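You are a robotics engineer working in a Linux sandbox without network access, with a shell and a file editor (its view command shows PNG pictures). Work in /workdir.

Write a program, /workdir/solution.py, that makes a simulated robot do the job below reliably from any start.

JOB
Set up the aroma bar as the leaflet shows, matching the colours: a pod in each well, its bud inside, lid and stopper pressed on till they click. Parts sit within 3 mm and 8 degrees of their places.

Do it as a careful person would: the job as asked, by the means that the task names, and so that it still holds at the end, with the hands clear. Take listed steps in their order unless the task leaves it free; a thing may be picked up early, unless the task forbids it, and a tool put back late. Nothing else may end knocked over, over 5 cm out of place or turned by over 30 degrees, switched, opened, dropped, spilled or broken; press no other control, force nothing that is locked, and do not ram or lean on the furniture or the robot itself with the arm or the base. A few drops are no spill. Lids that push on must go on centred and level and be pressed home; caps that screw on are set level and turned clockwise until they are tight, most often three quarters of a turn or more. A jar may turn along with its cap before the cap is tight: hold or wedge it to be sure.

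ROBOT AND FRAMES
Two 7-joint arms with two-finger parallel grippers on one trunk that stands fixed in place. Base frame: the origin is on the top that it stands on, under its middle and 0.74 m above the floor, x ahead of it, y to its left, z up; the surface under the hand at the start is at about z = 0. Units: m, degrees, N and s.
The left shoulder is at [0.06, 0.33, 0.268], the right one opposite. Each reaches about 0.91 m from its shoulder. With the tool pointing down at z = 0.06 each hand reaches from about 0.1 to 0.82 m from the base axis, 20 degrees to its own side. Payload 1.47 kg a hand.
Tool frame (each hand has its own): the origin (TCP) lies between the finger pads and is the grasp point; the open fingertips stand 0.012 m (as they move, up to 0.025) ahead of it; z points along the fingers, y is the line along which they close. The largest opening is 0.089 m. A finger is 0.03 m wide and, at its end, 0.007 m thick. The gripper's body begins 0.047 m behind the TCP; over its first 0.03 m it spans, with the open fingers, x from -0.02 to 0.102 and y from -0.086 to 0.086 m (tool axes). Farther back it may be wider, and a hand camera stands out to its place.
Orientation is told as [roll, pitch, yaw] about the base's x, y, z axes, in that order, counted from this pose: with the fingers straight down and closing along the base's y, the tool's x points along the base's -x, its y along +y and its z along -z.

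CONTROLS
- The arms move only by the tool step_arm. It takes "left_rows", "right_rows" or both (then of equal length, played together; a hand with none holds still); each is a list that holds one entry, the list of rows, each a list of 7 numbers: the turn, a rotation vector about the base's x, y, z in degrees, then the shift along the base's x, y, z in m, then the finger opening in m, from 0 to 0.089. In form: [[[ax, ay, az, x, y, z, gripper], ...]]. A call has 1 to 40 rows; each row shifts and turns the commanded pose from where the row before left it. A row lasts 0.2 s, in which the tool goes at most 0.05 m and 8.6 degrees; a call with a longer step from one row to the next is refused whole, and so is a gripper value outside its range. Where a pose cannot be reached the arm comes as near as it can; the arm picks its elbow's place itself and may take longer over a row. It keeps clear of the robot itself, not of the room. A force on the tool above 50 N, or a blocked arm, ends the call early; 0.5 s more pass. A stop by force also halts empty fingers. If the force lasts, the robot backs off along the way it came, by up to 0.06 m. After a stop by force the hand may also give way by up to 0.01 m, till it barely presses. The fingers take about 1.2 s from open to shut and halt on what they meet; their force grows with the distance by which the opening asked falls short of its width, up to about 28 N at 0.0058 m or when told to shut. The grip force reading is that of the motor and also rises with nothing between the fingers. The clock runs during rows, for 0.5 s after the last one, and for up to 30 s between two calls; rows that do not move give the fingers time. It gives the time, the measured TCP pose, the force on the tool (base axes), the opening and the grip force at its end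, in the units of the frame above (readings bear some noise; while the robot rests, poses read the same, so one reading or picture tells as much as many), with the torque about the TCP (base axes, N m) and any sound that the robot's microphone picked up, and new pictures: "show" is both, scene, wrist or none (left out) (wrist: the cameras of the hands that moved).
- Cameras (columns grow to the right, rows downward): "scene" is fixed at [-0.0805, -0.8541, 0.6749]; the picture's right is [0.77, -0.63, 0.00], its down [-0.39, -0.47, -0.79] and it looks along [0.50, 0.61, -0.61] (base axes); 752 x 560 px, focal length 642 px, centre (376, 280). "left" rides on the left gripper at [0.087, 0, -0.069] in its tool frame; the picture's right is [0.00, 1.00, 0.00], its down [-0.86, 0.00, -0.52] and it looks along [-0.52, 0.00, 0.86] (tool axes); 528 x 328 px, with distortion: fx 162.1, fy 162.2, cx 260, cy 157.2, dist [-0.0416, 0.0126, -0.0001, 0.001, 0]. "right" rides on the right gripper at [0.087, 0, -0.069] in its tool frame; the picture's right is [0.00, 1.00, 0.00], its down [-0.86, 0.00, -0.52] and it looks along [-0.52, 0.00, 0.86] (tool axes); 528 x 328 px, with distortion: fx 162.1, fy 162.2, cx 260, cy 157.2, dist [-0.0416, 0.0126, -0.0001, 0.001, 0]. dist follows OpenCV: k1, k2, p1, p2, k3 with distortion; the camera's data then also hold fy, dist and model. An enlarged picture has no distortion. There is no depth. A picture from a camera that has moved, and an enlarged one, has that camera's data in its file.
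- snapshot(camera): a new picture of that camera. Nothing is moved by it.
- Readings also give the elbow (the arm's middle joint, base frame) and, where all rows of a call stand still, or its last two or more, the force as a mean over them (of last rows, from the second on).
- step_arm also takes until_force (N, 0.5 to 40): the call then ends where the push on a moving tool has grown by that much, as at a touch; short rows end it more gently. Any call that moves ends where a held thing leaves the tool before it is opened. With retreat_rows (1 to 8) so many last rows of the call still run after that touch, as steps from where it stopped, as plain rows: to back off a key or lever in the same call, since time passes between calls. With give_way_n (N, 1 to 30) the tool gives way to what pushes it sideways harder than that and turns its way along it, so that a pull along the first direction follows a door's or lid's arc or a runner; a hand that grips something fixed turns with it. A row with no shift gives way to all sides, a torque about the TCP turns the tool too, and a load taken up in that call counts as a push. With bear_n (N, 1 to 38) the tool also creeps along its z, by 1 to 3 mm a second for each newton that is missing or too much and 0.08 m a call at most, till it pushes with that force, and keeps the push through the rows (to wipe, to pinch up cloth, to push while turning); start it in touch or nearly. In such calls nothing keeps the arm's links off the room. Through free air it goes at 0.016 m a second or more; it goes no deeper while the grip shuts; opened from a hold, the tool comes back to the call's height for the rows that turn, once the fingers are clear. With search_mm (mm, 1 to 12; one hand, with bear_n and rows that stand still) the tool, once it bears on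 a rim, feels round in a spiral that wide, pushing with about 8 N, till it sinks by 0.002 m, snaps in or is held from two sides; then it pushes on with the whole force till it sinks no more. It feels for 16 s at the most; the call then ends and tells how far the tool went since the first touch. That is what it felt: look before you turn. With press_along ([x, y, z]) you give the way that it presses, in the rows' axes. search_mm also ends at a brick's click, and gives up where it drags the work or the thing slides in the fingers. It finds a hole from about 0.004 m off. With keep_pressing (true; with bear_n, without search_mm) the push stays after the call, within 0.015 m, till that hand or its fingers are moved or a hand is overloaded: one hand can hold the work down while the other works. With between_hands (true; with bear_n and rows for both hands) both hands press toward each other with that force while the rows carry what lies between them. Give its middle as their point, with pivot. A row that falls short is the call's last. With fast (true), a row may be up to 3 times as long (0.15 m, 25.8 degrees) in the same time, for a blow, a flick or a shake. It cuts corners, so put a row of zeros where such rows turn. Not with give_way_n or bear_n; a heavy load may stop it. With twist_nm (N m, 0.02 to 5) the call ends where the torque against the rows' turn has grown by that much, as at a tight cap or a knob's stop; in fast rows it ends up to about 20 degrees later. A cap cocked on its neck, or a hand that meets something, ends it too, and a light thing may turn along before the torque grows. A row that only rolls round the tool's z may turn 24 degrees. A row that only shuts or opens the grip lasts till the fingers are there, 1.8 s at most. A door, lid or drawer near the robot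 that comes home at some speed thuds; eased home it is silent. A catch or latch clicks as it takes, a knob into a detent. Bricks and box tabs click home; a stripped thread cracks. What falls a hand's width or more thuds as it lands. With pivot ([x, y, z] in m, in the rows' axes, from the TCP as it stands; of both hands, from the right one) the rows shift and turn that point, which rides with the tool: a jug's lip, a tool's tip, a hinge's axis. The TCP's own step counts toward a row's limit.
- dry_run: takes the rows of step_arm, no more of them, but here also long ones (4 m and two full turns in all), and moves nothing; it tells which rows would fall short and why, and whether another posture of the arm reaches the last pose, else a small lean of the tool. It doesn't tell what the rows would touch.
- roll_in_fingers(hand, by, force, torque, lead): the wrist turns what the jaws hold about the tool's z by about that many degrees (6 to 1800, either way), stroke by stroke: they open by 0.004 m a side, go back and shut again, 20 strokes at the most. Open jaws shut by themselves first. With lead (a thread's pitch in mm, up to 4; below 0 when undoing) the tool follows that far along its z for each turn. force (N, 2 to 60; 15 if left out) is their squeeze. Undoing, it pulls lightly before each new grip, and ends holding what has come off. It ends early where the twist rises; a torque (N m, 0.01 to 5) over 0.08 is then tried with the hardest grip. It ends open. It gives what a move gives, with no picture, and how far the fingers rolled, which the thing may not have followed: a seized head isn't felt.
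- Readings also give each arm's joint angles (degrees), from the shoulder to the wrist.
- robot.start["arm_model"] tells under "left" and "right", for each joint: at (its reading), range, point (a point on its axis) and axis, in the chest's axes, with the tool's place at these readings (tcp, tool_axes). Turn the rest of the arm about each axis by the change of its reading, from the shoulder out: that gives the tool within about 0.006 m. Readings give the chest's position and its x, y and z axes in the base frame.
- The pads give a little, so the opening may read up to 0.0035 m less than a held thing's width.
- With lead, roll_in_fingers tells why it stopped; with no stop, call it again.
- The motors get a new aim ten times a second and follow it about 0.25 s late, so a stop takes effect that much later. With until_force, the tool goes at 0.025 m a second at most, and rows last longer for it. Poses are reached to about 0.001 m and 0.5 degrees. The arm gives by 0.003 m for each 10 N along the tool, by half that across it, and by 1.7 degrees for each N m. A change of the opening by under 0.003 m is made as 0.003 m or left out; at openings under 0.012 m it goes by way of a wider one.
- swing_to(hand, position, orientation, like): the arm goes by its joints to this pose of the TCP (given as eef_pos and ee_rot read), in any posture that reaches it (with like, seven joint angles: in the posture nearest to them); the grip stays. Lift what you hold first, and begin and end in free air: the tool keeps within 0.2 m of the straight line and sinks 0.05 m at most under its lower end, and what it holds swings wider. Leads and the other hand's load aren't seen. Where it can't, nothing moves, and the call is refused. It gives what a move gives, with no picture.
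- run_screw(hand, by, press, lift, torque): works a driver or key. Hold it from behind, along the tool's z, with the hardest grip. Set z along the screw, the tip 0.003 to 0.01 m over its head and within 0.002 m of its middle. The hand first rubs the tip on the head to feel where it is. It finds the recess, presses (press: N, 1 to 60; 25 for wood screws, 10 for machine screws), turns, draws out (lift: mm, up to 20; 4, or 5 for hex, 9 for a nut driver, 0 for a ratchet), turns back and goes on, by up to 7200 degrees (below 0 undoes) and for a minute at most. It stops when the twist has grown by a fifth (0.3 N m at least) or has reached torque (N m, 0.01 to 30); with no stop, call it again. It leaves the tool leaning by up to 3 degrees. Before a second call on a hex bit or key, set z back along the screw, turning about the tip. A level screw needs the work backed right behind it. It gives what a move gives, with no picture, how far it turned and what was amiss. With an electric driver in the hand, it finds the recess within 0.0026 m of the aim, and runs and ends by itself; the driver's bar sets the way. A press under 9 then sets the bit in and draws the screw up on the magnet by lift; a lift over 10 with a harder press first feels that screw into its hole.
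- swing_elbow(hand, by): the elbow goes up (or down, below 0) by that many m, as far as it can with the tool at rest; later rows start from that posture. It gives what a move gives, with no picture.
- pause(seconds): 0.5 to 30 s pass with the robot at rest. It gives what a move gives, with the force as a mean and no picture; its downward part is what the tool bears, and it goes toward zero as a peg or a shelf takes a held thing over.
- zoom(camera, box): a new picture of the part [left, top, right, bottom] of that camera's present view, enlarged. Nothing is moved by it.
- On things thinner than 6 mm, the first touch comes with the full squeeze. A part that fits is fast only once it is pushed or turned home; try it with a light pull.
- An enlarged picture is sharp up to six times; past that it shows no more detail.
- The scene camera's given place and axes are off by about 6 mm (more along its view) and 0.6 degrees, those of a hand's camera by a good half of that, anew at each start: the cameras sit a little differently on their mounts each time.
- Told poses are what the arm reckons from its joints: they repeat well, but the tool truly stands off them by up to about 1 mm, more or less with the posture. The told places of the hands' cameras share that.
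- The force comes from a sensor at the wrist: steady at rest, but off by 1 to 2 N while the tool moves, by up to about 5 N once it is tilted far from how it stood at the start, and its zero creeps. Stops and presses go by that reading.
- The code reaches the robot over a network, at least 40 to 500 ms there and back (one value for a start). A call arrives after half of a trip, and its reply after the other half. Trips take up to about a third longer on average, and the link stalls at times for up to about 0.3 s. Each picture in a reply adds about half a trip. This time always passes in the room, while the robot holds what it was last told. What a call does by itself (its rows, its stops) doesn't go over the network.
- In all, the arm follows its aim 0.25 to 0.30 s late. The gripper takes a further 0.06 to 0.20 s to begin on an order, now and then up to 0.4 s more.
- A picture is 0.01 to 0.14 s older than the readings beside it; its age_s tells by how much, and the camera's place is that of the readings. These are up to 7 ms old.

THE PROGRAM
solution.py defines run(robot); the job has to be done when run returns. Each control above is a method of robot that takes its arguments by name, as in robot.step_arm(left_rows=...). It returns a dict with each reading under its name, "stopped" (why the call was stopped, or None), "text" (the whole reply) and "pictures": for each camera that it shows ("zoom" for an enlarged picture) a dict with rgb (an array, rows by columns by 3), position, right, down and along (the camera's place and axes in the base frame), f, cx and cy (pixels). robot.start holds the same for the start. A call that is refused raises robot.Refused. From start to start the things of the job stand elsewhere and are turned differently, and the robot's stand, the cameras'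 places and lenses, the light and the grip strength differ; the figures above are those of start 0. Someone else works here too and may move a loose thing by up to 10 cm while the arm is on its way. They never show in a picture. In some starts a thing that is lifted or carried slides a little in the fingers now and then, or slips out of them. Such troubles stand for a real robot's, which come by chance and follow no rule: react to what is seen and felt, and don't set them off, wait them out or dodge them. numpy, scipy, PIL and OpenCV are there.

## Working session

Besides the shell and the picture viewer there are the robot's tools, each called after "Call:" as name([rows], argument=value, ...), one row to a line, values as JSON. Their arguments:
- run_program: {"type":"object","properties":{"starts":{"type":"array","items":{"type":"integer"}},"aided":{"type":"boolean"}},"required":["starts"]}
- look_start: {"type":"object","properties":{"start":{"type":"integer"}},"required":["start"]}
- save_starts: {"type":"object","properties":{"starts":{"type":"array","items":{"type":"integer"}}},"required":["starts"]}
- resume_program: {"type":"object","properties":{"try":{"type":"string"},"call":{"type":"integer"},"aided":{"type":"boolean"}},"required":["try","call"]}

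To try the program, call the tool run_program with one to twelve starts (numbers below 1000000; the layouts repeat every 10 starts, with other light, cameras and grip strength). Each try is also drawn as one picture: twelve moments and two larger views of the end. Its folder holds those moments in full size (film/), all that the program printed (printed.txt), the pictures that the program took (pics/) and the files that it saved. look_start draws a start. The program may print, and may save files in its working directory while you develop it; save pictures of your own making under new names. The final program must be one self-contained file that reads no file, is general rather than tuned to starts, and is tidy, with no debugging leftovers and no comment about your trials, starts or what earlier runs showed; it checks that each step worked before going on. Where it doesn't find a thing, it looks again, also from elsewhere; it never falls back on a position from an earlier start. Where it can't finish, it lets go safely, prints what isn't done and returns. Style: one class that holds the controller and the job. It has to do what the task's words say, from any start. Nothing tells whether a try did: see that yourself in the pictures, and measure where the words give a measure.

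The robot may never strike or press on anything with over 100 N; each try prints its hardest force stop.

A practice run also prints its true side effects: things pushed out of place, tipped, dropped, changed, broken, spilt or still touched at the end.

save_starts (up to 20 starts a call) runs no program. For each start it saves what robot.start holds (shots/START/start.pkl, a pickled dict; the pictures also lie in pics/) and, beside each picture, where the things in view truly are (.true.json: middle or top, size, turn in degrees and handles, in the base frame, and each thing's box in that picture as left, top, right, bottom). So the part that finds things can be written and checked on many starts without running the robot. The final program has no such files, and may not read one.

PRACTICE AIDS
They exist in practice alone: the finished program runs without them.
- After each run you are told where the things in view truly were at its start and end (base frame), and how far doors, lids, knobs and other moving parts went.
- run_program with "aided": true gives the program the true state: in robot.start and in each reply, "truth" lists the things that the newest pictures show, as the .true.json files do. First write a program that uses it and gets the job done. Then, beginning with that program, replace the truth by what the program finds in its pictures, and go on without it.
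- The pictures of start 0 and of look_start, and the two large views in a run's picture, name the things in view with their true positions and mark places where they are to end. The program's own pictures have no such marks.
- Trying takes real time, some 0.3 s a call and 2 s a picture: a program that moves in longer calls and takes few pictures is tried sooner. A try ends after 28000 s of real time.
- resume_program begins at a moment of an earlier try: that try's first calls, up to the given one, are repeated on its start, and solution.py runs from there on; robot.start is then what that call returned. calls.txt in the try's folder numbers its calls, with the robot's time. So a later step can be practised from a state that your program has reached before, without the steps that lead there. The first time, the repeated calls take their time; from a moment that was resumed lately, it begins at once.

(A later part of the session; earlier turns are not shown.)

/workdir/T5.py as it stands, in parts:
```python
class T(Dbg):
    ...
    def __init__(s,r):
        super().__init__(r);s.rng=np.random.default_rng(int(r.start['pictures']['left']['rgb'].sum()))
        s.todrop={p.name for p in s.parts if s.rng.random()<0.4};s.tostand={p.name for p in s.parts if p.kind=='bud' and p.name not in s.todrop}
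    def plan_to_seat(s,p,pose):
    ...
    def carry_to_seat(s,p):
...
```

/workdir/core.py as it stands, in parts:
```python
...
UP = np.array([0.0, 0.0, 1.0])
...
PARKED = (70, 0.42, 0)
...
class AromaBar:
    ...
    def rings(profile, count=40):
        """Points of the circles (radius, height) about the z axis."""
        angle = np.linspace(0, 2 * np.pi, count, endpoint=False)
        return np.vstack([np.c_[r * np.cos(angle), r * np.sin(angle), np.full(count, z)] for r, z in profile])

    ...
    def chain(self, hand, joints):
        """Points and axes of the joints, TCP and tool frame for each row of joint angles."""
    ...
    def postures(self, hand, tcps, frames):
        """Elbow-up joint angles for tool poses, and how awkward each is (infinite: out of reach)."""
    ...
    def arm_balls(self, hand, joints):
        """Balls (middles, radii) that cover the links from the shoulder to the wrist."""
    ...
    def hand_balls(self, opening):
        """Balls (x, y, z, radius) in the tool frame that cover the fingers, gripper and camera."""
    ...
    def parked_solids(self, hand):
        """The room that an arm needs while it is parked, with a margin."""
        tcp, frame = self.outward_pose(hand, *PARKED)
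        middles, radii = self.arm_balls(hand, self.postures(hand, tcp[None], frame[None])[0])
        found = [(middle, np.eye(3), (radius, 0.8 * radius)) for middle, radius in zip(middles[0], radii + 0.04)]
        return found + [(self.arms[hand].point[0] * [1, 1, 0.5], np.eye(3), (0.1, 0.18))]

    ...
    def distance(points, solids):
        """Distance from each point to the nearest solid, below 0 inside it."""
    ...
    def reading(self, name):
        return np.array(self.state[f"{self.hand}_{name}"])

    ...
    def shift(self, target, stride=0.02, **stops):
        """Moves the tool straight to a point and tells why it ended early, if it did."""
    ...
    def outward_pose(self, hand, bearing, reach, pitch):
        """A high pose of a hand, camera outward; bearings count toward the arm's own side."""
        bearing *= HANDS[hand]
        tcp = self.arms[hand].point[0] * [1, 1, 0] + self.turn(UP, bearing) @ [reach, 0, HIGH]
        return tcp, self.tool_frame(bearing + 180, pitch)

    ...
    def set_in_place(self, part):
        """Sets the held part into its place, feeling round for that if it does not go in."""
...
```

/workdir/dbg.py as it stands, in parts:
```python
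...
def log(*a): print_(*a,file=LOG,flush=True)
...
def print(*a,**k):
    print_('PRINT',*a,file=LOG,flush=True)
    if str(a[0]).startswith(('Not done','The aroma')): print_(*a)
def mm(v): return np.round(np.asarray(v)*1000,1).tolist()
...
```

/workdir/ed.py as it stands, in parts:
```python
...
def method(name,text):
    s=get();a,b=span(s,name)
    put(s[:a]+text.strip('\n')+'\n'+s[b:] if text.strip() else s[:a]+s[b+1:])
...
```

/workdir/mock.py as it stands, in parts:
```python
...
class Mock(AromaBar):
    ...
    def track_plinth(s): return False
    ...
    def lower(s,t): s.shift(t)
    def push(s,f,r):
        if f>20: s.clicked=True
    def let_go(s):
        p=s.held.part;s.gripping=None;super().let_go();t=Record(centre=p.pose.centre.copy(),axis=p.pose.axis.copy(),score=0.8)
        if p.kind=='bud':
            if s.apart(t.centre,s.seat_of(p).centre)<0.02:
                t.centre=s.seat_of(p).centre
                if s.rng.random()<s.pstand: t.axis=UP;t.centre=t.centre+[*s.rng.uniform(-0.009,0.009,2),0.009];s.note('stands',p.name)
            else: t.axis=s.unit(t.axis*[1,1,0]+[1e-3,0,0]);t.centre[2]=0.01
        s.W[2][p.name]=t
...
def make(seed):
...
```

```bash
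cd /workdir && grep -E "PRINT|REFUSED|SHORT|FAILED|NOWAY|INJECT|ROCK|GLIDE|budtop|STOP" runs/041_start*/log.txt | sed 's/runs.041_start//;s/.log.txt//' | cut -c1-220
```

```text
80:[187 355s]   budtop green bud [5.1, 2.1, 51.0] ([4.4, 1.0, 1.0], 60, [0.029, 0.059])
80:[216 411s]   budtop orange bud [-4.6, 6.4, 64.0] ([-3.1, 6.3, 8.0], 56, [0.031, 0.072])
80:[217 411s]   ROCK orange bud
80:[248 468s]   budtop orange bud [-7.0, -4.2, 53.0] ([-6.2, -4.8, 1.0], 0, [0.034, 0.054])
80:[277 522s]   budtop violet bud [-2.2, 0.9, 52.0] ([-1.7, 0.4, 1.0], 60, [0.029, 0.059])
80:PRINT Not done: green lid, orange lid, violet lid, green stopper, orange stopper, violet stopper.
81:[188 291s]   budtop green bud [-3.3, 7.2, 66.0] ([-3.3, 6.3, 9.0], 59, [0.031, 0.072])
81:[189 291s]   ROCK green bud
81:[229 357s]   budtop green bud [-5.0, -2.9, 54.0] ([-5.7, -4.2, 1.0], 0, [0.034, 0.054])
81:[265 414s]   budtop orange bud [3.4, 0.8, 52.0] ([4.2, -0.4, 1.0], 60, [0.029, 0.059])
81:[298 460s]   budtop violet bud [1.0, -0.4, 54.0] ([0.9, -0.6, 1.0], 0, [0.034, 0.054])
81:PRINT Not done: green lid, orange lid, violet lid, green stopper, orange stopper, violet stopper.
82:[189 333s]   budtop green bud [-2.1, -6.1, 65.0] ([-4.2, -6.4, 9.0], 56, [0.032, 0.073])
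82:[190 333s]   ROCK green bud
82:[223 389s]   budtop green bud [8.0, -1.3, 50.0] ([7.6, -2.4, 1.0], 120, [0.029, 0.059])
82:[264 467s]   budtop orange bud [5.5, 7.5, 67.0] ([5.3, 7.8, 10.0], 100, [0.03, 0.075])
82:[265 467s]   ROCK orange bud
82:[295 520s]   budtop orange bud [-5.4, -2.0, 51.0] ([-6.9, -1.4, 1.0], 120, [0.029, 0.059])
82:[330 583s]   budtop violet bud [5.1, 7.7, 66.0] ([6.5, 7.9, 10.0], 68, [0.029, 0.076])
82:[331 583s]   ROCK violet bud
82:[369 636s]   budtop violet bud [-6.7, 3.2, 53.0] ([-6.6, 4.0, 1.0], 0, [0.034, 0.054])
82:PRINT Not done: green lid, orange lid, violet lid, green stopper, orange stopper, violet stopper.
83:[166 297s]   budtop green bud [-3.0, -7.8, 51.0] ([-1.7, -7.6, 2.0], 160, [0.032, 0.059])
83:[216 392s]   budtop orange bud [2.9, 2.1, 52.0] ([4.0, 2.3, 1.0], 0, [0.034, 0.054])
83:  [230] STOP stopped in row 1 (left hand): the held thing left the tool; the commanded pose is now the measured o [([0.3322, 0.0111, 0.0352], 0.0213, 0.1), ([0.2045, -0.7241, 0.3805], 0.0887, 0.0)]
83:[254 456s]   budtop violet bud [-4.5, -0.6, 52.0] ([-4.1, -0.2, 1.0], 0, [0.034, 0.054])
83:PRINT Not done: green lid, orange lid, violet lid, green stopper, orange stopper, violet stopper.
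84:  [126] STOP stopped in row 2 (right hand): the held thing left the tool; the commanded pose is now the measured  [([0.2031, 0.7249, 0.3794], 0.0137, 0.0), ([0.384, -0.2588, 0.0945], 0.0437, 0.0)]
84:PRINT The violet pod: it slipped out of the fingers.
84:[163 246s]   budtop green bud [1.1, -2.2, 50.0] ([2.0, -2.1, 1.0], 120, [0.029, 0.059])
84:[215 336s]   budtop orange bud [-1.5, 5.0, 53.0] ([-2.0, 4.7, 2.0], 39, [0.03, 0.06])
84:  [238] STOP stopped in row 1 (left hand): the held thing left the tool; the commanded pose is now the measured o [([0.3751, -0.0207, 0.045], 0.0211, 0.1), ([0.2036, -0.7249, 0.3804], 0.0888, 0.1)]
84:[254 391s]   budtop violet bud [7.5, 5.7, 65.0] ([8.8, 4.8, 10.0], 66, [0.03, 0.076])
84:[255 391s]   ROCK violet bud
84:[288 437s]   budtop violet bud [-2.7, -2.4, 52.0] ([-2.9, -2.3, 1.0], 0, [0.034, 0.054])
84:PRINT Not done: green lid, orange lid, violet lid, green stopper, orange stopper, violet stopper.
85:[183 266s]   budtop green bud [-1.3, 2.2, 54.0] ([-1.9, 1.2, 1.0], 0, [0.034, 0.054])
85:[214 308s]   budtop orange bud [3.5, -1.2, 53.0] ([3.2, -1.9, 1.0], 0, [0.034, 0.054])
85:[246 353s]   budtop violet bud [-0.6, -0.3, 54.0] ([-2.7, -0.1, 1.0], 0, [0.034, 0.054])
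85:PRINT Not done: green lid, orange lid, violet lid, green stopper, orange stopper, violet stopper.
```

```bash
cd /workdir && python3 - <<'E'
s=open('T5.py').read()
s=s.replace("s.tostand={p.name for p in s.parts if p.kind=='bud' and p.name not in s.todrop}","s.tostand=set()")
open('T5.py','w').write(s)
E
cat core.py dbg.py T5.py > solution.py && python3 -c "import ast;ast.parse(open('solution.py').read())"
```

```text
(no output)
```

Call:
run_program(starts=[70,71,74,76,77,78], aided=true)

```text
start 70: the program ran to its end; ended at 1021 s after 725 calls; force stops 0; side effects: none; picture: runs/042_start70/film.png
truly, at the start (base frame, m): aroma plinth middle [0.259, -0.128, 0.014], turned -50.0 degrees; aroma pod middle [0.189, 0.075, 0.024], turned -90.0 degrees; sample bud middle [0.463, -0.154, 0.014], turned -7.0 degrees; aroma pod middle [0.579, 0.163, 0.024], turned 42.0 degrees; sample bud middle [0.457, -0.04, 0.014], turned 5.0 degrees; aroma pod middle [0.483, 0.161, 0.024], turned 82.0 degrees; sample bud middle [0.46, -0.097, 0.014], turned 17.0 degrees; pod lid middle [0.259, -0.542, 0.007], turned 14.0 degrees; pod stopper middle [0.28, -0.424, 0.011], turned 68.0 degrees; pod lid middle [0.322, -0.348, 0.007], turned 71.0 degrees; pod stopper middle [0.483, -0.553, 0.011], turned 145.0 degrees; pod lid middle [0.449, -0.453, 0.007], turned -104.0 degrees; pod stopper middle [0.446, -0.234, 0.011], turned 177.0 degrees; stopper block middle [0.455, -0.315, 0.008], turned -90.0 degrees; sample dish middle [0.459, -0.097, 0.006], turned -87.0 degrees; leaflet middle [0.641, -0.158, 0.133], turned -93.0 degrees
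truly, at the end (base frame, m): aroma plinth middle [0.259, -0.127, 0.014], turned -50.0 degrees; aroma pod middle [0.209, -0.046, 0.042], turned -120.0 degrees; sample bud middle [0.208, -0.048, 0.044], turned -8.0 degrees; aroma pod middle [0.269, -0.119, 0.042], turned 43.0 degrees; sample bud middle [0.269, -0.119, 0.044], turned 50.0 degrees; aroma pod middle [0.33, -0.192, 0.042], turned 13.0 degrees; sample bud middle [0.333, -0.191, 0.044], turned -16.0 degrees; pod lid middle [0.209, -0.046, 0.067], turned -136.0 degrees; pod stopper middle [0.209, -0.046, 0.078], turned -168.0 degrees; pod lid middle [0.269, -0.119, 0.067], turned 88.0 degrees; pod stopper middle [0.269, -0.119, 0.078], turned -145.0 degrees; pod lid middle [0.33, -0.192, 0.067], turned -89.0 degrees; pod stopper middle [0.33, -0.192, 0.078], turned -115.0 degrees
The aroma bar is set up.

start 71: the program ran to its end; ended at 1974 s after 1315 calls; force stops 0; side effects: none; picture: runs/042_start71/film.png
truly, at the start (base frame, m): aroma plinth middle [0.269, 0.285, 0.014], turned 42.0 degrees; aroma pod middle [0.729, 0.257, 0.024], turned -127.0 degrees; sample bud middle [0.444, 0.147, 0.014], turned -55.0 degrees; aroma pod middle [0.665, 0.399, 0.024], turned -102.0 degrees; sample bud middle [0.525, 0.227, 0.014], turned -43.0 degrees; aroma pod middle [0.438, 0.281, 0.024], turned -45.0 degrees; sample bud middle [0.485, 0.187, 0.014], turned -31.0 degrees; pod lid middle [0.194, 0.043, 0.007], turned -59.0 degrees; pod stopper middle [0.328, 0.127, 0.011], turned 152.0 degrees; pod lid middle [0.069, -0.116, 0.007], turned 71.0 degrees; pod stopper middle [0.122, 0.141, 0.011], turned 10.0 degrees; pod lid middle [0.193, -0.167, 0.007], turned 165.0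 degrees; pod stopper middle [0.235, 0.107, 0.011], turned 66.0 degrees; leaflet middle [0.563, 0.004, 0.133], turned -136.0 degrees; sample dish middle [0.484, 0.187, 0.006], turned -135.0 degrees; stopper block middle [0.311, 0.021, 0.008], turned -135.0 degrees
truly, at the end (base frame, m): aroma plinth middle [0.269, 0.285, 0.014], turned 42.0 degrees; aroma pod middle [0.192, 0.23, 0.042], turned 11.0 degrees; sample bud middle [0.192, 0.224, 0.043], turned 8.0 degrees; aroma pod middle [0.262, 0.293, 0.042], turned -71.0 degrees; sample bud middle [0.263, 0.293, 0.044], turned -14.0 degrees; aroma pod middle [0.332, 0.357, 0.042], turned -45.0 degrees; sample bud middle [0.333, 0.358, 0.044], turned -152.0 degrees; pod lid middle [0.186, 0.194, 0.055], turned -110.0 degrees; pod stopper middle [0.328, 0.127, 0.011], turned 152.0 degrees; pod lid middle [0.262, 0.293, 0.067], turned 87.0 degrees; pod stopper middle [0.262, 0.293, 0.078], turned 11.0 degrees; pod lid middle [0.332, 0.357, 0.067], turned -45.0 degrees; pod stopper middle [0.331, 0.357, 0.079], turned 177.0 degrees; sample dish middle [0.484, 0.188, 0.006], turned -135.0 degrees; stopper block middle [0.311, 0.021, 0.008], turned -135.0 degrees; leaflet middle [0.563, 0.004, 0.133], turned -136.0 degrees
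ABORT SystemError('too many troubles')

start 74: the program ran to its end; ended at 1330 s after 911 calls; force stops 0; side effects: none; picture: runs/042_start74/film.png
truly, at the start (base frame, m): aroma plinth middle [0.307, -0.314, 0.014], turned 28.0 degrees; aroma pod middle [0.194, -0.02, 0.024], turned 56.0 degrees; sample bud middle [0.404, -0.075, 0.014], turned 28.0 degrees; aroma pod middle [0.188, -0.194, 0.024], turned 175.0 degrees; sample bud middle [0.333, 0.015, 0.014], turned 40.0 degrees; aroma pod middle [0.28, 0.126, 0.024], turned -60.0 degrees; sample bud middle [0.369, -0.03, 0.014], turned 52.0 degrees; pod lid middle [0.72, -0.304, 0.007], turned -152.0 degrees; pod stopper middle [0.461, -0.192, 0.011], turned -30.0 degrees; pod lid middle [0.492, -0.369, 0.007], turned -45.0 degrees; pod stopper middle [0.522, -0.248, 0.011], turned -173.0 degrees; pod lid middle [0.627, -0.387, 0.007], turned -24.0 degrees; pod stopper middle [0.562, -0.358, 0.011], turned -73.0 degrees; leaflet middle [0.596, 0.024, 0.133], turned -49.0 degrees; sample dish middle [0.368, -0.03, 0.006], turned -52.0 degrees; stopper block middle [0.545, -0.184, 0.008], turned -45.0 degrees
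truly, at the end (base frame, m): aroma plinth middle [0.307, -0.314, 0.014], turned 28.0 degrees; aroma pod middle [0.218, -0.348, 0.042], turned -63.0 degrees; sample bud middle [0.221, -0.355, 0.043], turned 13.0 degrees; aroma pod middle [0.302, -0.304, 0.042], turned 175.0 degrees; sample bud middle [0.303, -0.298, 0.044], turned 0.0 degrees; aroma pod middle [0.075, 0.124, 0.028], turned -7.0 degrees; sample bud middle [0.369, -0.03, 0.014], turned 52.0 degrees; pod lid middle [0.218, -0.348, 0.067], turned 133.0 degrees; pod stopper middle [0.381, -0.271, 0.029], turned -34.0 degrees; pod lid middle [0.302, -0.304, 0.067], turned -45.0 degrees; pod stopper middle [0.302, -0.304, 0.078], turned 141.0 degrees; pod lid middle [0.627, -0.387, 0.007], turned -24.0 degrees; pod stopper middle [0.562, -0.358, 0.011], turned -73.0 degrees; flower tin middle [0.254, 0.41, 0.023], turned -80.0 degrees; flower tin middle [0.339, 0.354, 0.023], turned -73.0 degrees; vape box middle [0.007, 0.658, 0.011], turned -11.0 degrees
ABORT SystemError('too many troubles')

start 76: the program ran to its end; ended at 2745 s after 1730 calls; force stops 0; side effects: none; picture: runs/042_start76/film.png
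truly, at the start (base frame, m): aroma plinth middle [0.334, -0.322, 0.014], turned 100.0 degrees; aroma pod middle [0.076, -0.086, 0.024], turned 78.0 degrees; sample bud middle [0.362, -0.036, 0.014], turned 47.0 degrees; aroma pod middle [0.217, 0.134, 0.024], turned -174.0 degrees; sample bud middle [0.267, 0.027, 0.014], turned 59.0 degrees; aroma pod middle [0.208, -0.137, 0.024], turned -71.0 degrees; sample bud middle [0.314, -0.005, 0.014], turned 71.0 degrees; pod lid middle [0.613, -0.447, 0.007], turned 33.0 degrees; pod stopper middle [0.475, -0.457, 0.011], turned 41.0 degrees; pod lid middle [0.753, -0.338, 0.007], turned -113.0 degrees; pod stopper middle [0.468, -0.068, 0.011], turned -2.0 degrees; pod lid middle [0.648, -0.247, 0.007], turned 42.0 degrees; pod stopper middle [0.531, -0.249, 0.011], turned 35.0 degrees; leaflet middle [0.6, 0.029, 0.133], turned -47.0 degrees; sample dish middle [0.314, -0.005, 0.006], turned -33.0 degrees; stopper block middle [0.545, -0.184, 0.008], turned -45.0 degrees
truly, at the end (base frame, m): aroma plinth middle [0.334, -0.322, 0.014], turned 100.0 degrees; aroma pod middle [0.339, -0.418, 0.042], turned -2.0 degrees; sample bud middle [0.339, -0.417, 0.044], turned -60.0 degrees; aroma pod middle [0.323, -0.324, 0.042], turned -10.0 degrees; sample bud middle [0.321, -0.324, 0.044], turned 75.0 degrees; aroma pod middle [0.307, -0.23, 0.042], turned -102.0 degrees; sample bud middle [0.31, -0.227, 0.044], turned 134.0 degrees; pod lid middle [0.339, -0.418, 0.067], turned 74.0 degrees; pod stopper middle [0.339, -0.418, 0.078], turned 105.0 degrees; pod lid middle [0.323, -0.324, 0.067], turned 157.0 degrees; pod stopper middle [0.323, -0.324, 0.078], turned -50.0 degrees; pod lid middle [0.307, -0.23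, 0.067], turned 64.0 degrees; pod stopper middle [0.307, -0.23, 0.078], turned -116.0 degrees; vape box middle [0.007, 0.658, 0.011], turned -11.0 degrees
The aroma bar is set up.

start 77: the program ran to its end; ended at 1343 s after 799 calls; force stops 0; side effects: none; picture: runs/042_start77/film.png
truly, at the start (base frame, m): aroma plinth middle [0.349, 0.359, 0.014], turned 51.0 degrees; aroma pod middle [0.683, 0.385, 0.024], turned -48.0 degrees; sample bud middle [0.397, 0.141, 0.014], turned -52.0 degrees; aroma pod middle [0.505, 0.329, 0.024], turned -147.0 degrees; sample bud middle [0.474, 0.225, 0.014], turned -40.0 degrees; aroma pod middle [0.567, 0.507, 0.024], turned -54.0 degrees; sample bud middle [0.436, 0.183, 0.014], turned -28.0 degrees; pod lid middle [0.091, 0.114, 0.007], turned -177.0 degrees; pod stopper middle [0.386, 0.04, 0.011], turned -125.0 degrees; pod lid middle [0.24, -0.155, 0.007], turned 44.0 degrees; pod stopper middle [0.243, 0.175, 0.011], turned 131.0 degrees; pod lid middle [0.354, -0.094, 0.007], turned -96.0 degrees; pod stopper middle [0.394, 0.256, 0.011], turned -81.0 degrees; leaflet middle [0.593, 0.062, 0.133], turned -133.0 degrees; sample dish middle [0.435, 0.184, 0.006], turned -132.0 degrees; stopper block middle [0.311, 0.021, 0.008], turned -135.0 degrees
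truly, at the end (base frame, m): aroma plinth middle [0.349, 0.359, 0.014], turned 51.0 degrees; aroma pod middle [0.281, 0.293, 0.042], turned -123.0 degrees; sample bud middle [0.282, 0.291, 0.044], turned 153.0 degrees; aroma pod middle [0.341, 0.367, 0.042], turned -163.0 degrees; sample bud middle [0.343, 0.361, 0.044], turned -147.0 degrees; aroma pod middle [0.401, 0.44, 0.042], turned -25.0 degrees; sample bud middle [0.4, 0.443, 0.044], turned 179.0 degrees; pod lid middle [0.281, 0.293, 0.067], turned 104.0 degrees; pod stopper middle [0.281, 0.293, 0.078], turned -155.0 degrees; pod lid middle [0.341, 0.367, 0.067], turned 87.0 degrees; pod stopper middle [0.341, 0.367, 0.078], turned 110.0 degrees; pod lid middle [0.401, 0.44, 0.067], turned -28.0 degrees; pod stopper middle [0.401, 0.44, 0.078], turned 176.0 degrees
The aroma bar is set up.

start 78: the program ran to its end; ended at 1856 s after 1166 calls; force stops 0; side effects: aroma stopper purple is still touched; picture: runs/042_start78/film.png
truly, at the start (base frame, m): aroma plinth middle [0.253, -0.114, 0.014], turned -54.0 degrees; aroma pod middle [0.092, 0.039, 0.024], turned -36.0 degrees; sample bud middle [0.317, 0.035, 0.014], turned 33.0 degrees; aroma pod middle [0.331, 0.277, 0.024], turned 97.0 degrees; sample bud middle [0.239, 0.118, 0.014], turned 45.0 degrees; aroma pod middle [0.097, 0.199, 0.024], turned 148.0 degrees; sample bud middle [0.278, 0.077, 0.014], turned 57.0 degrees; pod lid middle [0.536, -0.396, 0.007], turned 159.0 degrees; pod stopper middle [0.409, -0.011, 0.011], turned 71.0 degrees; pod lid middle [0.43, -0.252, 0.007], turned -35.0 degrees; pod stopper middle [0.498, -0.299, 0.011], turned -12.0 degrees; pod lid middle [0.604, -0.283, 0.007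], turned 139.0 degrees; pod stopper middle [0.328, -0.393, 0.011], turned 162.0 degrees; leaflet middle [0.534, 0.062, 0.133], turned -43.0 degrees; sample dish middle [0.277, 0.076, 0.006], turned -47.0 degrees; stopper block middle [0.474, -0.113, 0.008], turned -45.0 degrees
truly, at the end (base frame, m): aroma plinth middle [0.253, -0.114, 0.014], turned -54.0 degrees; sample bud middle [0.206, -0.033, 0.044], turned -90.0 degrees; aroma pod middle [0.263, -0.107, 0.042], turned 152.0 degrees; sample bud middle [0.265, -0.1, 0.046], turned 154.0 degrees; aroma pod middle [0.319, -0.184, 0.042], turned -109.0 degrees; sample bud middle [0.314, -0.179, 0.044], turned -142.0 degrees; pod lid middle [0.206, -0.03, 0.067], turned -24.0 degrees; pod stopper middle [0.206, -0.03, 0.078], turned 101.0 degrees; pod lid middle [0.263, -0.107, 0.067], turned 25.0 degrees; pod stopper middle [0.263, -0.107, 0.078], turned 33.0 degrees; pod lid middle [0.319, -0.184, 0.067], turned -146.0 degrees; pod stopper middle [0.319, -0.187, 0.085], turned -11.0 degrees; stopper block middle [0.474, -0.113, 0.008], turned -45.0 degrees; sample dish middle [0.269, 0.074, 0.006], turned -66.0 degrees; leaflet middle [0.534, 0.062, 0.133], turned -43.0 degrees; flower tin middle [0.184, 0.481, 0.023], turned -80.0 degrees
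ABORT SystemError('too many troubles')
```

```bash
cd /workdir; grep -E "PRINT|REFUSED|SHORT|FAILED|NOWAY|INJECT|ROCK|GLIDE" runs/042_start*/log.txt | sed 's/runs.042_start//;s/.log.txt//;s/PRINT The //' | cut -c1-150 | grep -v "slipped out"
```

```text
70:[139 204s]   INJECT drop violet pod 0.96 [341.0, -181.2, 117.2]
70:violet pod: it was not found.
70:[372 534s]   INJECT drop violet bud 1 [329.5, -192.8, 137.6]
70:[436 613s]   INJECT drop orange lid 1 [269.2, -119.1, 129.6]
70:[507 703s]   INJECT drop green stopper 0.56 [313.5, -212.8, 147.4]
70:[572 790s]   INJECT drop orange stopper 1 [269.4, -119.7, 144.3]
70:aroma bar is set up.
71:[65 93s]   INJECT drop green pod 0.62 [402.2, 158.6, 105.6]
71:[164 234s]   INJECT drop violet pod 1 [330.5, 357.6, 117.0]
71:REFUSED swing_to {'hand': 'right', 'position': [0.19080319681291544, 0.22900447876978328, 0.137000521226122], 'orientation': [0.0, 0.0, 29.70305703
71:  [195] SHORT ['right hand out of reach, approached as far as the arm can: row 34 (row 34: the arm would meet the other arm; short by 0.004 m and 1
71:[195 284s]   GLIDE [28.8, 5.5, -1.6] [-13.0, 3.0, 12.0, -4.0, -7.0, 2.0, 9.0] None
71:[195 284s]   NOWAY right [219.6, 234.5, 135.4] [190.8, 229.0, 137.0] the arm was stopped on its way (out of reach)
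71:green bud: the arm was stopped on its way (out of reach).
71:REFUSED swing_to {'hand': 'right', 'position': [0.19108776033787878, 0.22967278229414878, 0.13659953855203977], 'orientation': [0.0, 0.0, -94.16312
71:  [222] SHORT ['right hand out of reach, approached as far as the arm can: row 36 (row 36: the arm would meet the other arm; short by 0.004 m and 0
71:[222 331s]   GLIDE [23.3, -0.9, -4.2] [-8.0, 1.0, 7.0, -1.0, -4.0, -0.0, 0.0] None
71:[222 331s]   NOWAY right [214.4, 228.8, 132.4] [191.1, 229.7, 136.6] the arm was stopped on its way (out of reach)
71:green bud: the arm was stopped on its way (out of reach).
71:REFUSED swing_to {'hand': 'right', 'position': [0.19106334944544764, 0.2290601926958645, 0.13719980816538807], 'orientation': [0.0, 0.0, 99.3944883
71:  [248] SHORT ['right hand out of reach, approached as far as the arm can: row 35 (row 35: the arm would meet the other arm; short by 0.004 m and 1
71:[248 376s]   GLIDE [26.5, -1.0, -4.3] [1.0, 1.0, -5.0, -1.0, 3.0, -0.0, -12.0] None
71:[248 376s]   NOWAY right [217.6, 228.1, 132.9] [191.1, 229.1, 137.2] the arm was stopped on its way (out of reach)
71:green bud: the arm was stopped on its way (out of reach).
71:REFUSED swing_to {'hand': 'right', 'position': [0.19235782742945004, 0.22962623627255377, 0.13709999999516415], 'orientation': [0.0, 0.0, -172.6623
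71:  [312] SHORT ['right hand out of reach, approached as far as the arm can: row 37 (row 37: the arm would meet the other arm; short by 0.003 m and 1
71:[312 472s]   GLIDE [15.5, -0.2, -2.6] [-8.0, 1.0, 8.0, -1.0, -4.0, 0.0, 4.0] None
71:[312 472s]   NOWAY right [207.9, 229.4, 134.5] [192.4, 229.6, 137.1] the arm was stopped on its way (out of reach)
71:green bud: the arm was stopped on its way (out of reach).
71:[357 540s]   ROCK green bud
71:[516 775s]   INJECT drop green lid 0.94 [188.2, 217.5, 132.6]
71:green lid: it was not found.
71:green lid: it was not found.
71:green lid: it was not found.
71:green lid: it was not found.
71:[816 1247s] FAILED green lid cpu 104.7
71:green lid: it was not found.
71:green lid: it was not found.
71:green lid: it was not found.
71:green lid: it was not found.
71:green lid: it was not found.
71:[1242 1885s] FAILED green lid cpu 116.1
71:[1309 1971s]   INJECT drop violet stopper 1.0 [331.0, 357.9, 144.6]
71:    t=time.process_time();r=super().install(p);s.L('INSTALLED' if p.placed else 'FAILED',p.name,'cpu %.1f'%(time.process_time()-t));return r
74:[120 167s]   INJECT drop violet pod 0.23 [347.3, 40.1, 117.5]
74:violet pod: no hand can get hold of it.
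74:violet pod: no hand can get hold of it.
74:violet pod: no hand can get hold of it.
74:violet pod: no hand can get hold of it.
74:[186 255s] FAILED violet pod cpu 22.7
74:violet pod: no hand can get hold of it.
74:violet pod: no hand can get hold of it.
74:violet pod: no hand can get hold of it.
74:violet pod: no hand can get hold of it.
74:violet pod: no hand can get hold of it.
74:[245 342s] FAILED violet pod cpu 22.7
74:[266 375s]   INJECT drop green bud 0.85 [255.6, -329.6, 139.4]
74:[432 608s]   INJECT drop green stopper 0.37 [379.8, -273.8, 148.2]
74:green stopper: it was not found.
74:green stopper: it was not found.
74:green stopper: it was not found.
74:green stopper: it was not found.
74:[787 1155s] FAILED green stopper cpu 131.8
74:green stopper: it was not found.
74:    t=time.process_time();r=super().install(p);s.L('INSTALLED' if p.placed else 'FAILED',p.name,'cpu %.1f'%(time.process_time()-t));return r
76:[63 115s]   INJECT drop green pod 0.81 [342.6, -316.3, 101.0]
76:green pod: it was not found.
76:green pod: it was not found.
76:green pod: it was not found.
76:green pod: it was not found.
76:[447 788s] FAILED green pod cpu 130.4
76:orange pod: it does not go in.
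76:orange pod: it does not go in.
76:orange pod: it does not go in.
76:green pod: it was not found.
76:[1043 1611s]   INJECT drop orange bud 0.11 [293.9, -13.1, 137.2]
76:[1130 1744s]   INJECT drop green lid 1 [338.0, -417.8, 128.3]
76:[1201 1853s]   INJECT drop violet lid 0.52 [475.6, -217.4, 128.6]
76:[1454 2284s]   INJECT drop green stopper 0.86 [357.0, -421.6, 144.4]
76:[1533 2407s]   INJECT drop orange stopper 0.47 [421.7, -211.7, 144.5]
76:[1654 2619s]   INJECT drop violet stopper 0.4 [437.1, -276.0, 144.8]
76:aroma bar is set up.
77:[176 300s]   INJECT drop green bud 0.97 [284.2, 289.9, 137.8]
77:[208 357s]   INJECT drop orange bud 1 [340.2, 367.2, 136.9]
77:[234 402s]   INJECT drop violet bud 1 [400.6, 439.9, 137.7]
77:[264 457s]   INJECT drop green lid 1 [280.4, 292.6, 129.1]
77:[347 594s]   INJECT drop violet lid 0.46 [474.6, 168.5, 128.8]
77:[519 877s]   INJECT drop violet stopper 0.76 [407.8, 394.2, 144.3]
77:violet stopper: it is no longer where it was seen.
77:violet stopper: it does not go in.
77:aroma bar is set up.
78:[142 218s]   INJECT drop violet pod 0.96 [303.1, -174.1, 121.9]
78:[179 268s]   INJECT drop green bud 0.25 [291.1, 14.0, 137.4]
78:green bud: the fingers met something.
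78:green bud: the fingers met something.
78:[309 525s] FAILED green bud cpu 70.3
78:[328 552s]   INJECT drop orange bud 0.5 [266.2, 1.1, 137.7]
78:orange bud: the fingers met something.
78:orange bud: the fingers met something.
78:[522 941s]   INJECT drop violet bud 0.97 [319.2, -176.3, 137.6]
78:[579 1026s]   INJECT drop green lid 0.65 [362.3, -89.5, 128.4]
78:green lid: no hand can get hold of it.
78:green lid: no hand can get hold of it.
78:[991 1627s]   INJECT drop violet stopper 0.92 [325.3, -199.9, 144.1]
78:violet stopper: it does not go in.
78:    t=time.process_time();r=super().install(p);s.L('INSTALLED' if p.placed else 'FAILED',p.name,'cpu %.1f'%(time.process_time()-t));return r
```

```bash
cd /workdir && export OMP_NUM_THREADS=1 OPENBLAS_NUM_THREADS=1 && grep -E "REFUSED|SHORT" runs/042_start71/log.txt | cut -c1-600 | head -4; grep -l REFUSED runs/0*/log.txt | tr '\n' ' '; cat > t1.py <<'E'
from mock import *
j=make(1)
L=open('runs/042_start71/log.txt').read().split('\n')
tcp,fr=j.outward_pose('left',*PARKED);ql=j.postures('left',tcp[None],fr[None])[0];print(ql.round())
ml,rl=j.arm_balls('left',ql);print((ml[0]*1000).round().tolist())
for i,l in enumerate(L):
    if l.startswith('REFUSED'):
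        d=ast.literal_eval(re.search(r'\{.*\}',l)[0]);g=[x for x in L[i:i+4] if 'GLIDE' in x][0]
        dq=eval(re.findall(r'\[[^\]]*\]',g)[2]);
        for q in (np.array(d['like'])+dq,np.array(d['like'])):
            _,_,t,f=j.chain('right',q[None]);m,r=j.arm_balls('right',q[None]);hb=j.hand_balls(0.02)
            P=np.vstack([m[0],t[0]+hb[:,:3]@f[0].T]);R_=np.r_[r,hb[:,3]]
            D=np.linalg.norm(P[:,None]-ml[0],axis=2)-R_[:,None]-rl
            a,b=np.unravel_index(D.argmin(),D.shape)
            print(q.round(),mm(t[0]),'min',mm(D.min()),a,b,mm(P[a]),'model',mm((j.distance(P,j.parked['left'])-R_).min()))
E
python3 t1.py
```

```text
REFUSED swing_to {'hand': 'right', 'position': [0.19080319681291544, 0.22900447876978328, 0.137000521226122], 'orientation': [0.0, 0.0, 29.70305703332471], 'like': [76.8369437838325, 24.90849459094836, 0.0, 99.18929388049004, -0.0029786315428103178, 55.90343988901308, -132.86888762963784]} it found no way there; nothing moved
  [195] SHORT ['right hand out of reach, approached as far as the arm can: row 34 (row 34: the arm would meet the other arm; short by 0.004 m and 1.0 degrees)']
REFUSED swing_to {'hand': 'right', 'position': [0.19108776033787878, 0.22967278229414878, 0.13659953855203977], 'orientation': [0.0, 0.0, -94.16312527456864], 'like': [76.82448620402054, 25.06938315626519, 0.0, 99.014372925262, -0.002965015558720595, 55.91743130967083, -9.015165971849187]} it found no way there; nothing moved
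  [222] SHORT ['right hand out of reach, approached as far as the arm can: row 36 (row 36: the arm would meet the other arm; short by 0.004 m and 0.0 degrees)']
runs/016_start9/log.txt runs/017_start1/log.txt runs/025_start0/log.txt runs/025_start10/log.txt runs/025_start20/log.txt runs/027_start54/log.txt runs/027_start58/log.txt runs/033_start0/log.txt runs/033_start10/log.txt runs/034_start80/log.txt runs/037_start40/log.txt runs/038_start74/log.txt runs/042_start71/log.txt [[-70. -11.   0. 103.   0.  87.   0.]]
[[-6.0, 354.0, 268.0], [-10.0, 344.0, 327.0], [-13.0, 333.0, 386.0], [51.0, 306.0, 406.0], [47.0, 294.0, 475.0], [43.0, 282.0, 543.0], [116.0, 308.0, 566.0], [59.0, 328.0, 566.0], [3.0, 349.0, 566.0], [229.0, 634.0, 627.0], [205.0, 569.0, 630.0], [178.0, 653.0, 627.0], [154.0, 588.0, 630.0], [126.0, 672.0, 627.0], [102.0, 606.0, 630.0], [130.0, 522.0, 633.0], [106.0, 456.0, 637.0]]
[  64.   28.   12.   95.   -7.   58. -124.] [224.6, 232.8, 137.2] min 68.0 13 3 [154.1, 171.2, 384.1] model 21.6
[  77.   25.    0.   99.   -0.   56. -133.] [190.8, 229.0, 137.1] min 53.2 13 3 [119.9, 167.5, 383.9] model 5.2
[69. 26.  7. 98. -4. 56. -9.] [213.0, 229.1, 135.3] min 65.0 13 3 [141.3, 166.2, 381.5] model 18.1
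[77. 25.  0. 99. -0. 56. -9.] [191.1, 229.6, 136.7] min 52.7 13 3 [120.2, 168.1, 383.5] model 4.9
[ 78.  26.  -5.  98.   3.  56. 145.] [222.9, 225.3, 135.1] min 65.8 13 3 [147.9, 169.6, 382.0] model 19.3
[ 77.  25.   0.  99.  -0.  56. 157.] [191.0, 229.0, 137.3] min 53.2 13 3 [120.1, 167.5, 384.1] model 5.2
[69. 26.  8. 98. -4. 56. 73.] [204.5, 231.7, 136.3] min 61.0 13 3 [135.5, 167.2, 382.9] model 13.8
[77. 25.  0. 99. -0. 56. 69.] [192.3, 229.6, 137.2] min 53.1 13 3 [121.3, 168.3, 384.0] model 5.2
```

```bash
cd /workdir && sed -n '/INJECT drop green pod/,/FAILED green pod/p' runs/042_start76/log.txt | grep -vE "^    sv|plinth \[" | cut -c1-190 | head -24; echo; sed -n '/INJECT drop violet stopper/,$p' runs/042_start78/log.txt | grep -vE "^    sv|plinth \[" | cut -c1-210 | head -50
```

```text
[63 115s]   INJECT drop green pod 0.81 [342.6, -316.3, 101.0]
PRINT The green pod: it slipped out of the fingers.
[70 126s]   find green pod 2 None
[89 162s] calib left [2.2, -1.0, 1.1] [ 0.03 -0.02  0.03]
[95 174s]   find green pod 2 None
[102 186s]   find green pod 2 None
[107 195s]   seated green pod False None None
[108 195s]   find green pod 2 None
[143 253s] survey cpu 11.0 {'plinth': [0.334, -0.32, 99.75], 'leaflet': [0.532, -0.038, -46.6], 'block': [0.542, -0.182, 134.4], 'dish': [0.317, -0.003, 146.1]} [[0.26, 0.41], [0.33, 0.37]]
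[149 268s]   find green pod 2 None
[157 286s]   find green pod 2 None
[164 299s]   find green pod 2 None
[168 305s]   find green pod 2 None
PRINT The green pod: it was not found.
[172 313s]   find green pod 2 None
[180 323s]   find green pod 2 None
[184 331s]   find green pod 2 None
[189 339s]   seated green pod False None None
[190 339s]   find green pod 2 None
[225 396s] survey cpu 10.0 {'plinth': [0.334, -0.32, 99.55], 'leaflet': [0.532, -0.037, -46.9], 'block': [0.541, -0.183, 134.75], 'dish': [0.318, -0.003, 146.05]} [[0.25, 0.41], [0.34, 0.37]
[232 415s]   find green pod 2 None
[240 429s]   find green pod 2 None
[244 434s]   find green pod 2 None
[248 440s]   find green pod 2 None

[991 1627s]   INJECT drop violet stopper 0.92 [325.3, -199.9, 144.1]
PRINT The violet stopper: it slipped out of the fingers.
[998 1634s]   seated violet stopper False None None
[999 1634s]   find violet stopper 2 None
[1007 1649s] locate violet stopper [244.6, -176.9, 38.0] tilt 90 hd -178 sc 0.94 | err [-0.4, 0.1, -0.0] true tilt 90 yaw -88.0
[1007 1649s]   take right cost 5.0 tilt 10 -> 10 wider 0.0 spot [6.0, 0.0, 18.7] goal [360.0, -60.0, 10.0] [36.0, -20.0, 0.0, 168.0, 9.0, 41.0, 27.0]
[1011 1660s]   lastlook stopper 0.91 [0.3, 0.2, -0.0]
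[1014 1665s]   lastlook stopper 0.67 [1.5, 0.0, -0.0]
[1016 1668s]   held [6.1, -0.0, 18.8] ('true', [6.4, 0.9, 18.8], 90) cmd 0.008 0.0189 25.1
[1020 1679s]   lower [0.1, 0.1, -0.3]
[1020 1679s]   letgo ('true', [6.1, -0.1, 18.5], 88) [6.1, -0.0, 18.8]
[1027 1687s] locate violet stopper [359.8, -59.8, 10.0] tilt 90 hd -28 sc 0.93 | err [-0.2, 0.2, 0.0] true tilt 90 yaw 62.0
[1027 1687s]   take right cost 1.6 tilt 55 -> 35 wider 0.0 spot [-4.0, 0.0, 27.7] goal [440.0, -300.0, 10.5] [19.0, 37.0, 0.0, 109.0, 38.0, 80.0, -156.0]
[1032 1694s]   lastlook stopper 0.97 [-0.4, -0.1, 0.0]
[1035 1700s]   lastlook stopper 0.97 [-0.7, 0.2, 0.0]
[1037 1704s]   held [-3.9, 0.0, 28.0] ('true', [-5.1, -0.6, 27.6], 90) cmd 0.008 0.0189 27.6
[1042 1719s]   lower [0.1, 0.2, 0.1]
[1042 1719s]   letgo ('true', [-4.4, 0.0, 27.8], 0) [-3.9, 0.0, 28.0]
[1049 1728s] locate violet stopper [440.4, -299.9, 10.5] tilt 0 hd -131 sc 0.95 | err [0.4, 0.1, -0.5] true tilt 0 yaw -99.0
[1049 1728s]   take right cost 1.9 tilt 0 -> 0 wider 0.0 spot [0.0, 0.0, 21.7] goal [318.7, -183.2, 77.5] [5.0, 7.0, 0.0, 147.0, 0.0, 26.0, -40.0]
[1053 1733s]   lastlook stopper 0.98 [-0.3, -0.0, 0.0]
[1056 1740s]   lastlook stopper 0.87 [0.3, 0.4, -0.0]
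[1058 1744s]   held [0.4, 0.0, 22.2] ('true', [-0.5, 0.3, 22.0], 0) cmd 0.008 0.0192 25.9
[1064 1752s]   lower [0.4, 0.7, 8.4]
[1069 1756s]   push 7 [-0.8, -0.8, -4.0] z 0.1041 False
[1076 1764s]   lower [0.0, 0.0, 4.3]
[1079 1767s]   push 7 [0.6, 0.4, 0.0] z 0.104 False
[1086 1775s]   lower [0.1, 0.1, 8.5]
[1089 1778s]   push 7 [0.4, 0.6, -0.5] z 0.1077 False
[1096 1785s]   lower [0.4, -0.2, 7.6]
[1100 1789s]   push 7 [0.4, -0.2, -3.0] z 0.1043 False
[1107 1797s]   lower [0.5, 0.3, 4.5]
[1110 1799s]   push 7 [0.5, 0.5, -0.3] z 0.1039 False
[1117 1807s]   lower [-0.7, 0.0, 8.6]
[1122 1812s]   push 7 [1.2, 0.1, -3.9] z 0.1044 False
[1129 1819s]   lower [-0.3, 0.8, 9.9]
[1131 1821s]   push 7 [0.2, 0.2, 0.0] z 0.1096 False
[1138 1829s]   lower [1.0, 0.0, 10.0]
[1141 1831s]   push 7 [0.2, 0.3, 0.0] z 0.1097 False
[1148 1839s]   lower [0.4, -0.3, 10.1]
[1156 1846s]   push 7 [1.6, 0.4, -5.6] z 0.1042 False
[1163 1853s]   lower [-0.1, -0.5, 9.9]
[1166 1856s]   push 7 [0.9, 0.5, 0.1] z 0.1097 False
PRINT The violet stopper: it does not go in.
Traceback (most recent call last):
  File "solution.py", line 1587, in install
    self.bring(part)
    ~~~~~~~~~~^^^^^^
  File "solution.py", line 1572, in bring
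    self.set_in_place(part)
```

```bash
cd /workdir && export OMP_NUM_THREADS=1 OPENBLAS_NUM_THREADS=1 && cat ed.py && python3 - <<'E'
from ed import *
method('parked_solids','''    def parked_solids(self, hand):
        """The room that an arm needs while it is parked, with a margin that is widest round its shoulder."""
        tcp, frame = self.outward_pose(hand, *PARKED)
        (middles,), radii = self.arm_balls(hand, self.postures(hand, tcp[None], frame[None])[0])
        found = [(middle, (radius, 0.8 * radius)) for middle, radius in zip(middles, radii + 0.04)]
        found += [(self.arms[hand].point[0] * [1, 1, 0.5], (0.1, 0.18)), (middles[3] - 0.06 * UP, (0.13, 0.1))]
        return [(middle, np.eye(3), half) for middle, half in found]
''')
method('set_in_place','''    def set_in_place(self, part):
        """Sets the held part into its place, feeling round for that if it does not go in.

        A part that has slid down in the fingers seems to stand too high; it is in once it sinks well below its first touch.
        """
        touches = []
        for offset in np.vstack([np.zeros((2, 3)), self.rings([(0.0015, 0), (0.003, 0)], 4)]):
            target = self.carry_to_seat(part)
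            rest = self.reading("wrist_force")
            if part.kind == "bud":
                self.shift(target, 0.002, until_force=3.5)
                if self.track_plinth():
                    continue
            else:
                self.lower(target + offset)
                touches.append(self.reading("eef_pos")[2] - target[2])
                self.push(7, rest)
            allowed = np.clip(max(touches, default=0) - 0.004, part.shape.proud, part.shape.proud + 0.005)
            if self.clicked or -0.005 < self.reading("eef_pos")[2] - target[2] < allowed:
                return self.let_go()
        raise RuntimeError("it does not go in")
''')
E
cat > t2.py <<'E'
import re,glob,numpy as np,collections
D=collections.defaultdict(list)
for f in sorted(glob.glob('runs/0[34][0-9]_start*/log.txt')):
    if f[5:8]<'035': continue
    k=None;seq=[]
    for l in open(f):
        m=re.search(r'locate \w+ (\w+)',l)
        if m:k=m[1]
        if 'ROCK' in l:k='pod'
        m=re.search(r'lower \[.*, (\S+)\]',l)
        if m: lo=float(m[1])
        m=re.search(r'push 7 \[.*, (\S+)\] z',l)
        if m: seq.append((lo,round(lo+float(m[1]),1)))
        if ('letgo' in l or 'not go in' in l) and seq:
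            D[k].append((f[5:-8],seq,l.strip()[-70:]));seq=[]
for k,v in D.items():
    print(k,len(v),np.percentile([s[-1][1] for _,s,_ in v],[0,5,50,95,100]))
    for f,s,l in v:
        if len(s)>1 or s[0][1]>2.8 or s[0][0]>5: print('   ',f,s[:4],len(s),l[l.find('letgo'):] if 'letgo' in l else 'NOGO')
E
python3 t2.py
```

```text
import re
def get(): return open('core.py').read()
def put(s): open('core.py','w').write(s)
def span(s,name):
    m=re.search(r'(    @staticmethod\n)?    def %s\('%name,s); assert m,name
    e=re.search(r'\n\n(    def |    @|    # -----|\ndef )',s[m.end():])
    return m.start(),m.end()+e.start()+1
def method(name,text):
    s=get();a,b=span(s,name)
    put(s[:a]+text.strip('\n')+'\n'+s[b:] if text.strip() else s[:a]+s[b+1:])
def after(name,text):
    s=get();a,b=span(s,name);put(s[:b]+'\n'+text.strip('\n')+'\n'+s[b:])
def rep(a,b,n=1):
    s=get();assert s.count(a)==n,(s.count(a),a);put(s.replace(a,b))
pod 100 [-0.7   -0.4    0.1    7.205 43.3  ]
    035_start61 [(5.9, -0.7)] 1 letgo ('true', [5.2, 0.3, 13.8], 0) [6.1, -0.0, 14.4]
    035_start63 [(6.9, 6.4)] 1 letgo ('true', [9.6, -0.4, 15.7], 0) [8.8, -0.0, 15.5]
    035_start64 [(9.2, 3.2)] 1 letgo ('true', [0.5, -0.3, 15.5], 0) [-0.5, -0.0, 13.3]
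    035_start66 [(6.0, 0.3)] 1 letgo ('true', [-0.5, 0.1, 13.5], 0) [0.2, -0.0, 14.2]
    035_start66 [(7.0, 6.8)] 1 letgo ('true', [-5.9, 0.3, 14.3], 0) [-5.8, 0.0, 14.5]
    035_start67 [(6.7, 0.2)] 1 letgo ('true', [0.3, -0.4, 13.6], 0) [-0.4, -0.0, 13.4]
    035_start68 [(8.3, 7.5), (7.8, 7.9), (10.2, 10.1), (9.8, 9.5)] 9 letgo ('true', [9.9, -0.2, 16.0], 1) [9.7, 0.0, 15.9]
    035_start68 [(8.1, 7.4)] 1 letgo ('true', [0.7, 0.2, 13.5], 1) [0.3, -0.0, 13.1]
    035_start68 [(5.2, 4.9)] 1 letgo ('true', [2.3, -0.1, 12.1], 4) [0.3, 0.0, 14.2]
    035_start68 [(6.8, -0.1)] 1 letgo ('true', [-0.3, 0.2, 13.0], 0) [-0.7, 0.0, 13.1]
    038_start70 [(5.4, 4.9)] 1 letgo ('true', [1.7, -0.7, 12.0], 6) [-0.0, -0.0, 14.1]
    038_start70 [(4.9, 4.3)] 1 letgo ('true', [-3.2, -0.1, 14.2], 8) [-0.0, 0.0, 13.9]
    040_start104 [(6.6, 0.0)] 1 letgo ('true', [-0.4, -0.1, 13.2], 0) [-0.0, 0.0, 13.2]
    041_start81 [(6.9, 6.8)] 1 letgo ('true', [7.2, 0.8, 14.9], 0) [6.4, -0.0, 15.2]
    041_start82 [(6.8, 0.0)] 1 letgo ('true', [-7.5, -0.1, 15.2], 0) [-6.8, 0.0, 15.4]
    041_start82 [(6.8, -0.1)] 1 letgo ('true', [-0.1, 0.6, 13.8], 0) [0.3, 0.0, 13.9]
    041_start84 [(7.2, 0.2)] 1 letgo ('true', [9.8, 0.4, 15.4], 0) [9.0, -0.0, 15.5]
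    042_start71 [(12.1, 12.1), (10.8, 10.8), (12.7, 12.8), (10.4, 4.4)] 4 letgo ('true', [12.3, -0.2, 18.5], 0) [9.0, -0.0, 16.1]
    042_start76 [(43.1, 43.4), (43.1, 43.3), (43.1, 43.2), (43.3, 43.3)] 10 NOGO
    042_start76 [(43.3, 43.1), (43.2, 43.3), (43.3, 43.3), (43.1, 43.2)] 10 NOGO
    042_start76 [(43.5, 43.5), (43.5, 43.6), (43.1, 43.3), (43.5, 43.6)] 10 NOGO
    042_start76 [(37.4, 37.4), (7.7, 7.3)] 2 letgo ('true', [1.1, -0.7, 12.4], 0) [0.1, -0.0, 13.1]
    042_start76 [(7.2, 0.1)] 1 letgo ('true', [-5.5, -0.6, 15.0], 0) [-6.2, -0.0, 14.8]
    042_start76 [(7.0, 6.8)] 1 letgo ('true', [-0.7, 1.2, 13.2], 0) [-0.5, 0.0, 13.4]
lid 64 [0.7  1.   1.3  2.47 3.2 ]
    035_start65 [(7.3, 2.3)] 1 letgo ('true', [14.5, -0.1, 16.7], 2) [11.3, -0.0, 17.5]
    035_start67 [(3.2, 3.2)] 1 letgo ('true', [-13.0, 0.3, 18.6], 1) [-11.6, 0.0, 18.0]
    035_start67 [(2.9, 2.9)] 1 letgo ('true', [0.5, 0.0, 18.2], 1) [0.0, -0.0, 17.3]
    038_start74 [(3.3, 3.2)] 1 letgo ('true', [0.4, 0.6, 17.9], 1) [0.3, -0.0, 16.7]
stopper 66 [ 1.     1.2    1.55   3.675 10.   ]
    035_start62 [(6.3, 1.8)] 1 letgo ('true', [0.0, -0.6, 22.1], 0) [-0.0, 0.0, 21.8]
    035_start64 [(3.5, 3.6)] 1 letgo ('true', [-0.5, -0.5, 23.6], 0) [-0.4, 0.0, 21.5]
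    038_start70 [(5.5, 1.6)] 1 letgo ('true', [-0.1, 0.5, 22.0], 0) [-0.1, -0.0, 21.9]
    038_start70 [(5.9, 3.7)] 1 letgo ('true', [0.1, -0.1, 21.1], 0) [-0.1, -0.0, 21.9]
    042_start71 [(5.5, 4.9), (4.8, 1.5)] 2 letgo ('true', [11.1, 0.5, 23.2], 0) [10.7, -0.0, 23.3]
    042_start77 [(4.1, 4.2), (4.1, 4.1), (9.2, 7.8), (7.3, 4.1)] 10 NOGO
    042_start77 [(5.2, 1.3)] 1 letgo ('true', [0.4, -0.1, 21.7], 0) [-0.1, 0.0, 21.9]
    042_start78 [(3.8, 3.7)] 1 letgo ('true', [0.3, -0.9, 23.5], 0) [-0.1, 0.0, 21.3]
    042_start78 [(8.4, 4.4), (4.3, 4.3), (8.5, 8.0), (7.6, 4.6)] 10 NOGO
bud 1 [13.4 13.4 13.4 13.4 13.4]
    035_start65 [(13.4, 13.4)] 1 letgo ('true', [2.2, -0.2, 17.3], 0) [-0.6, -0.0, 17.5]
```

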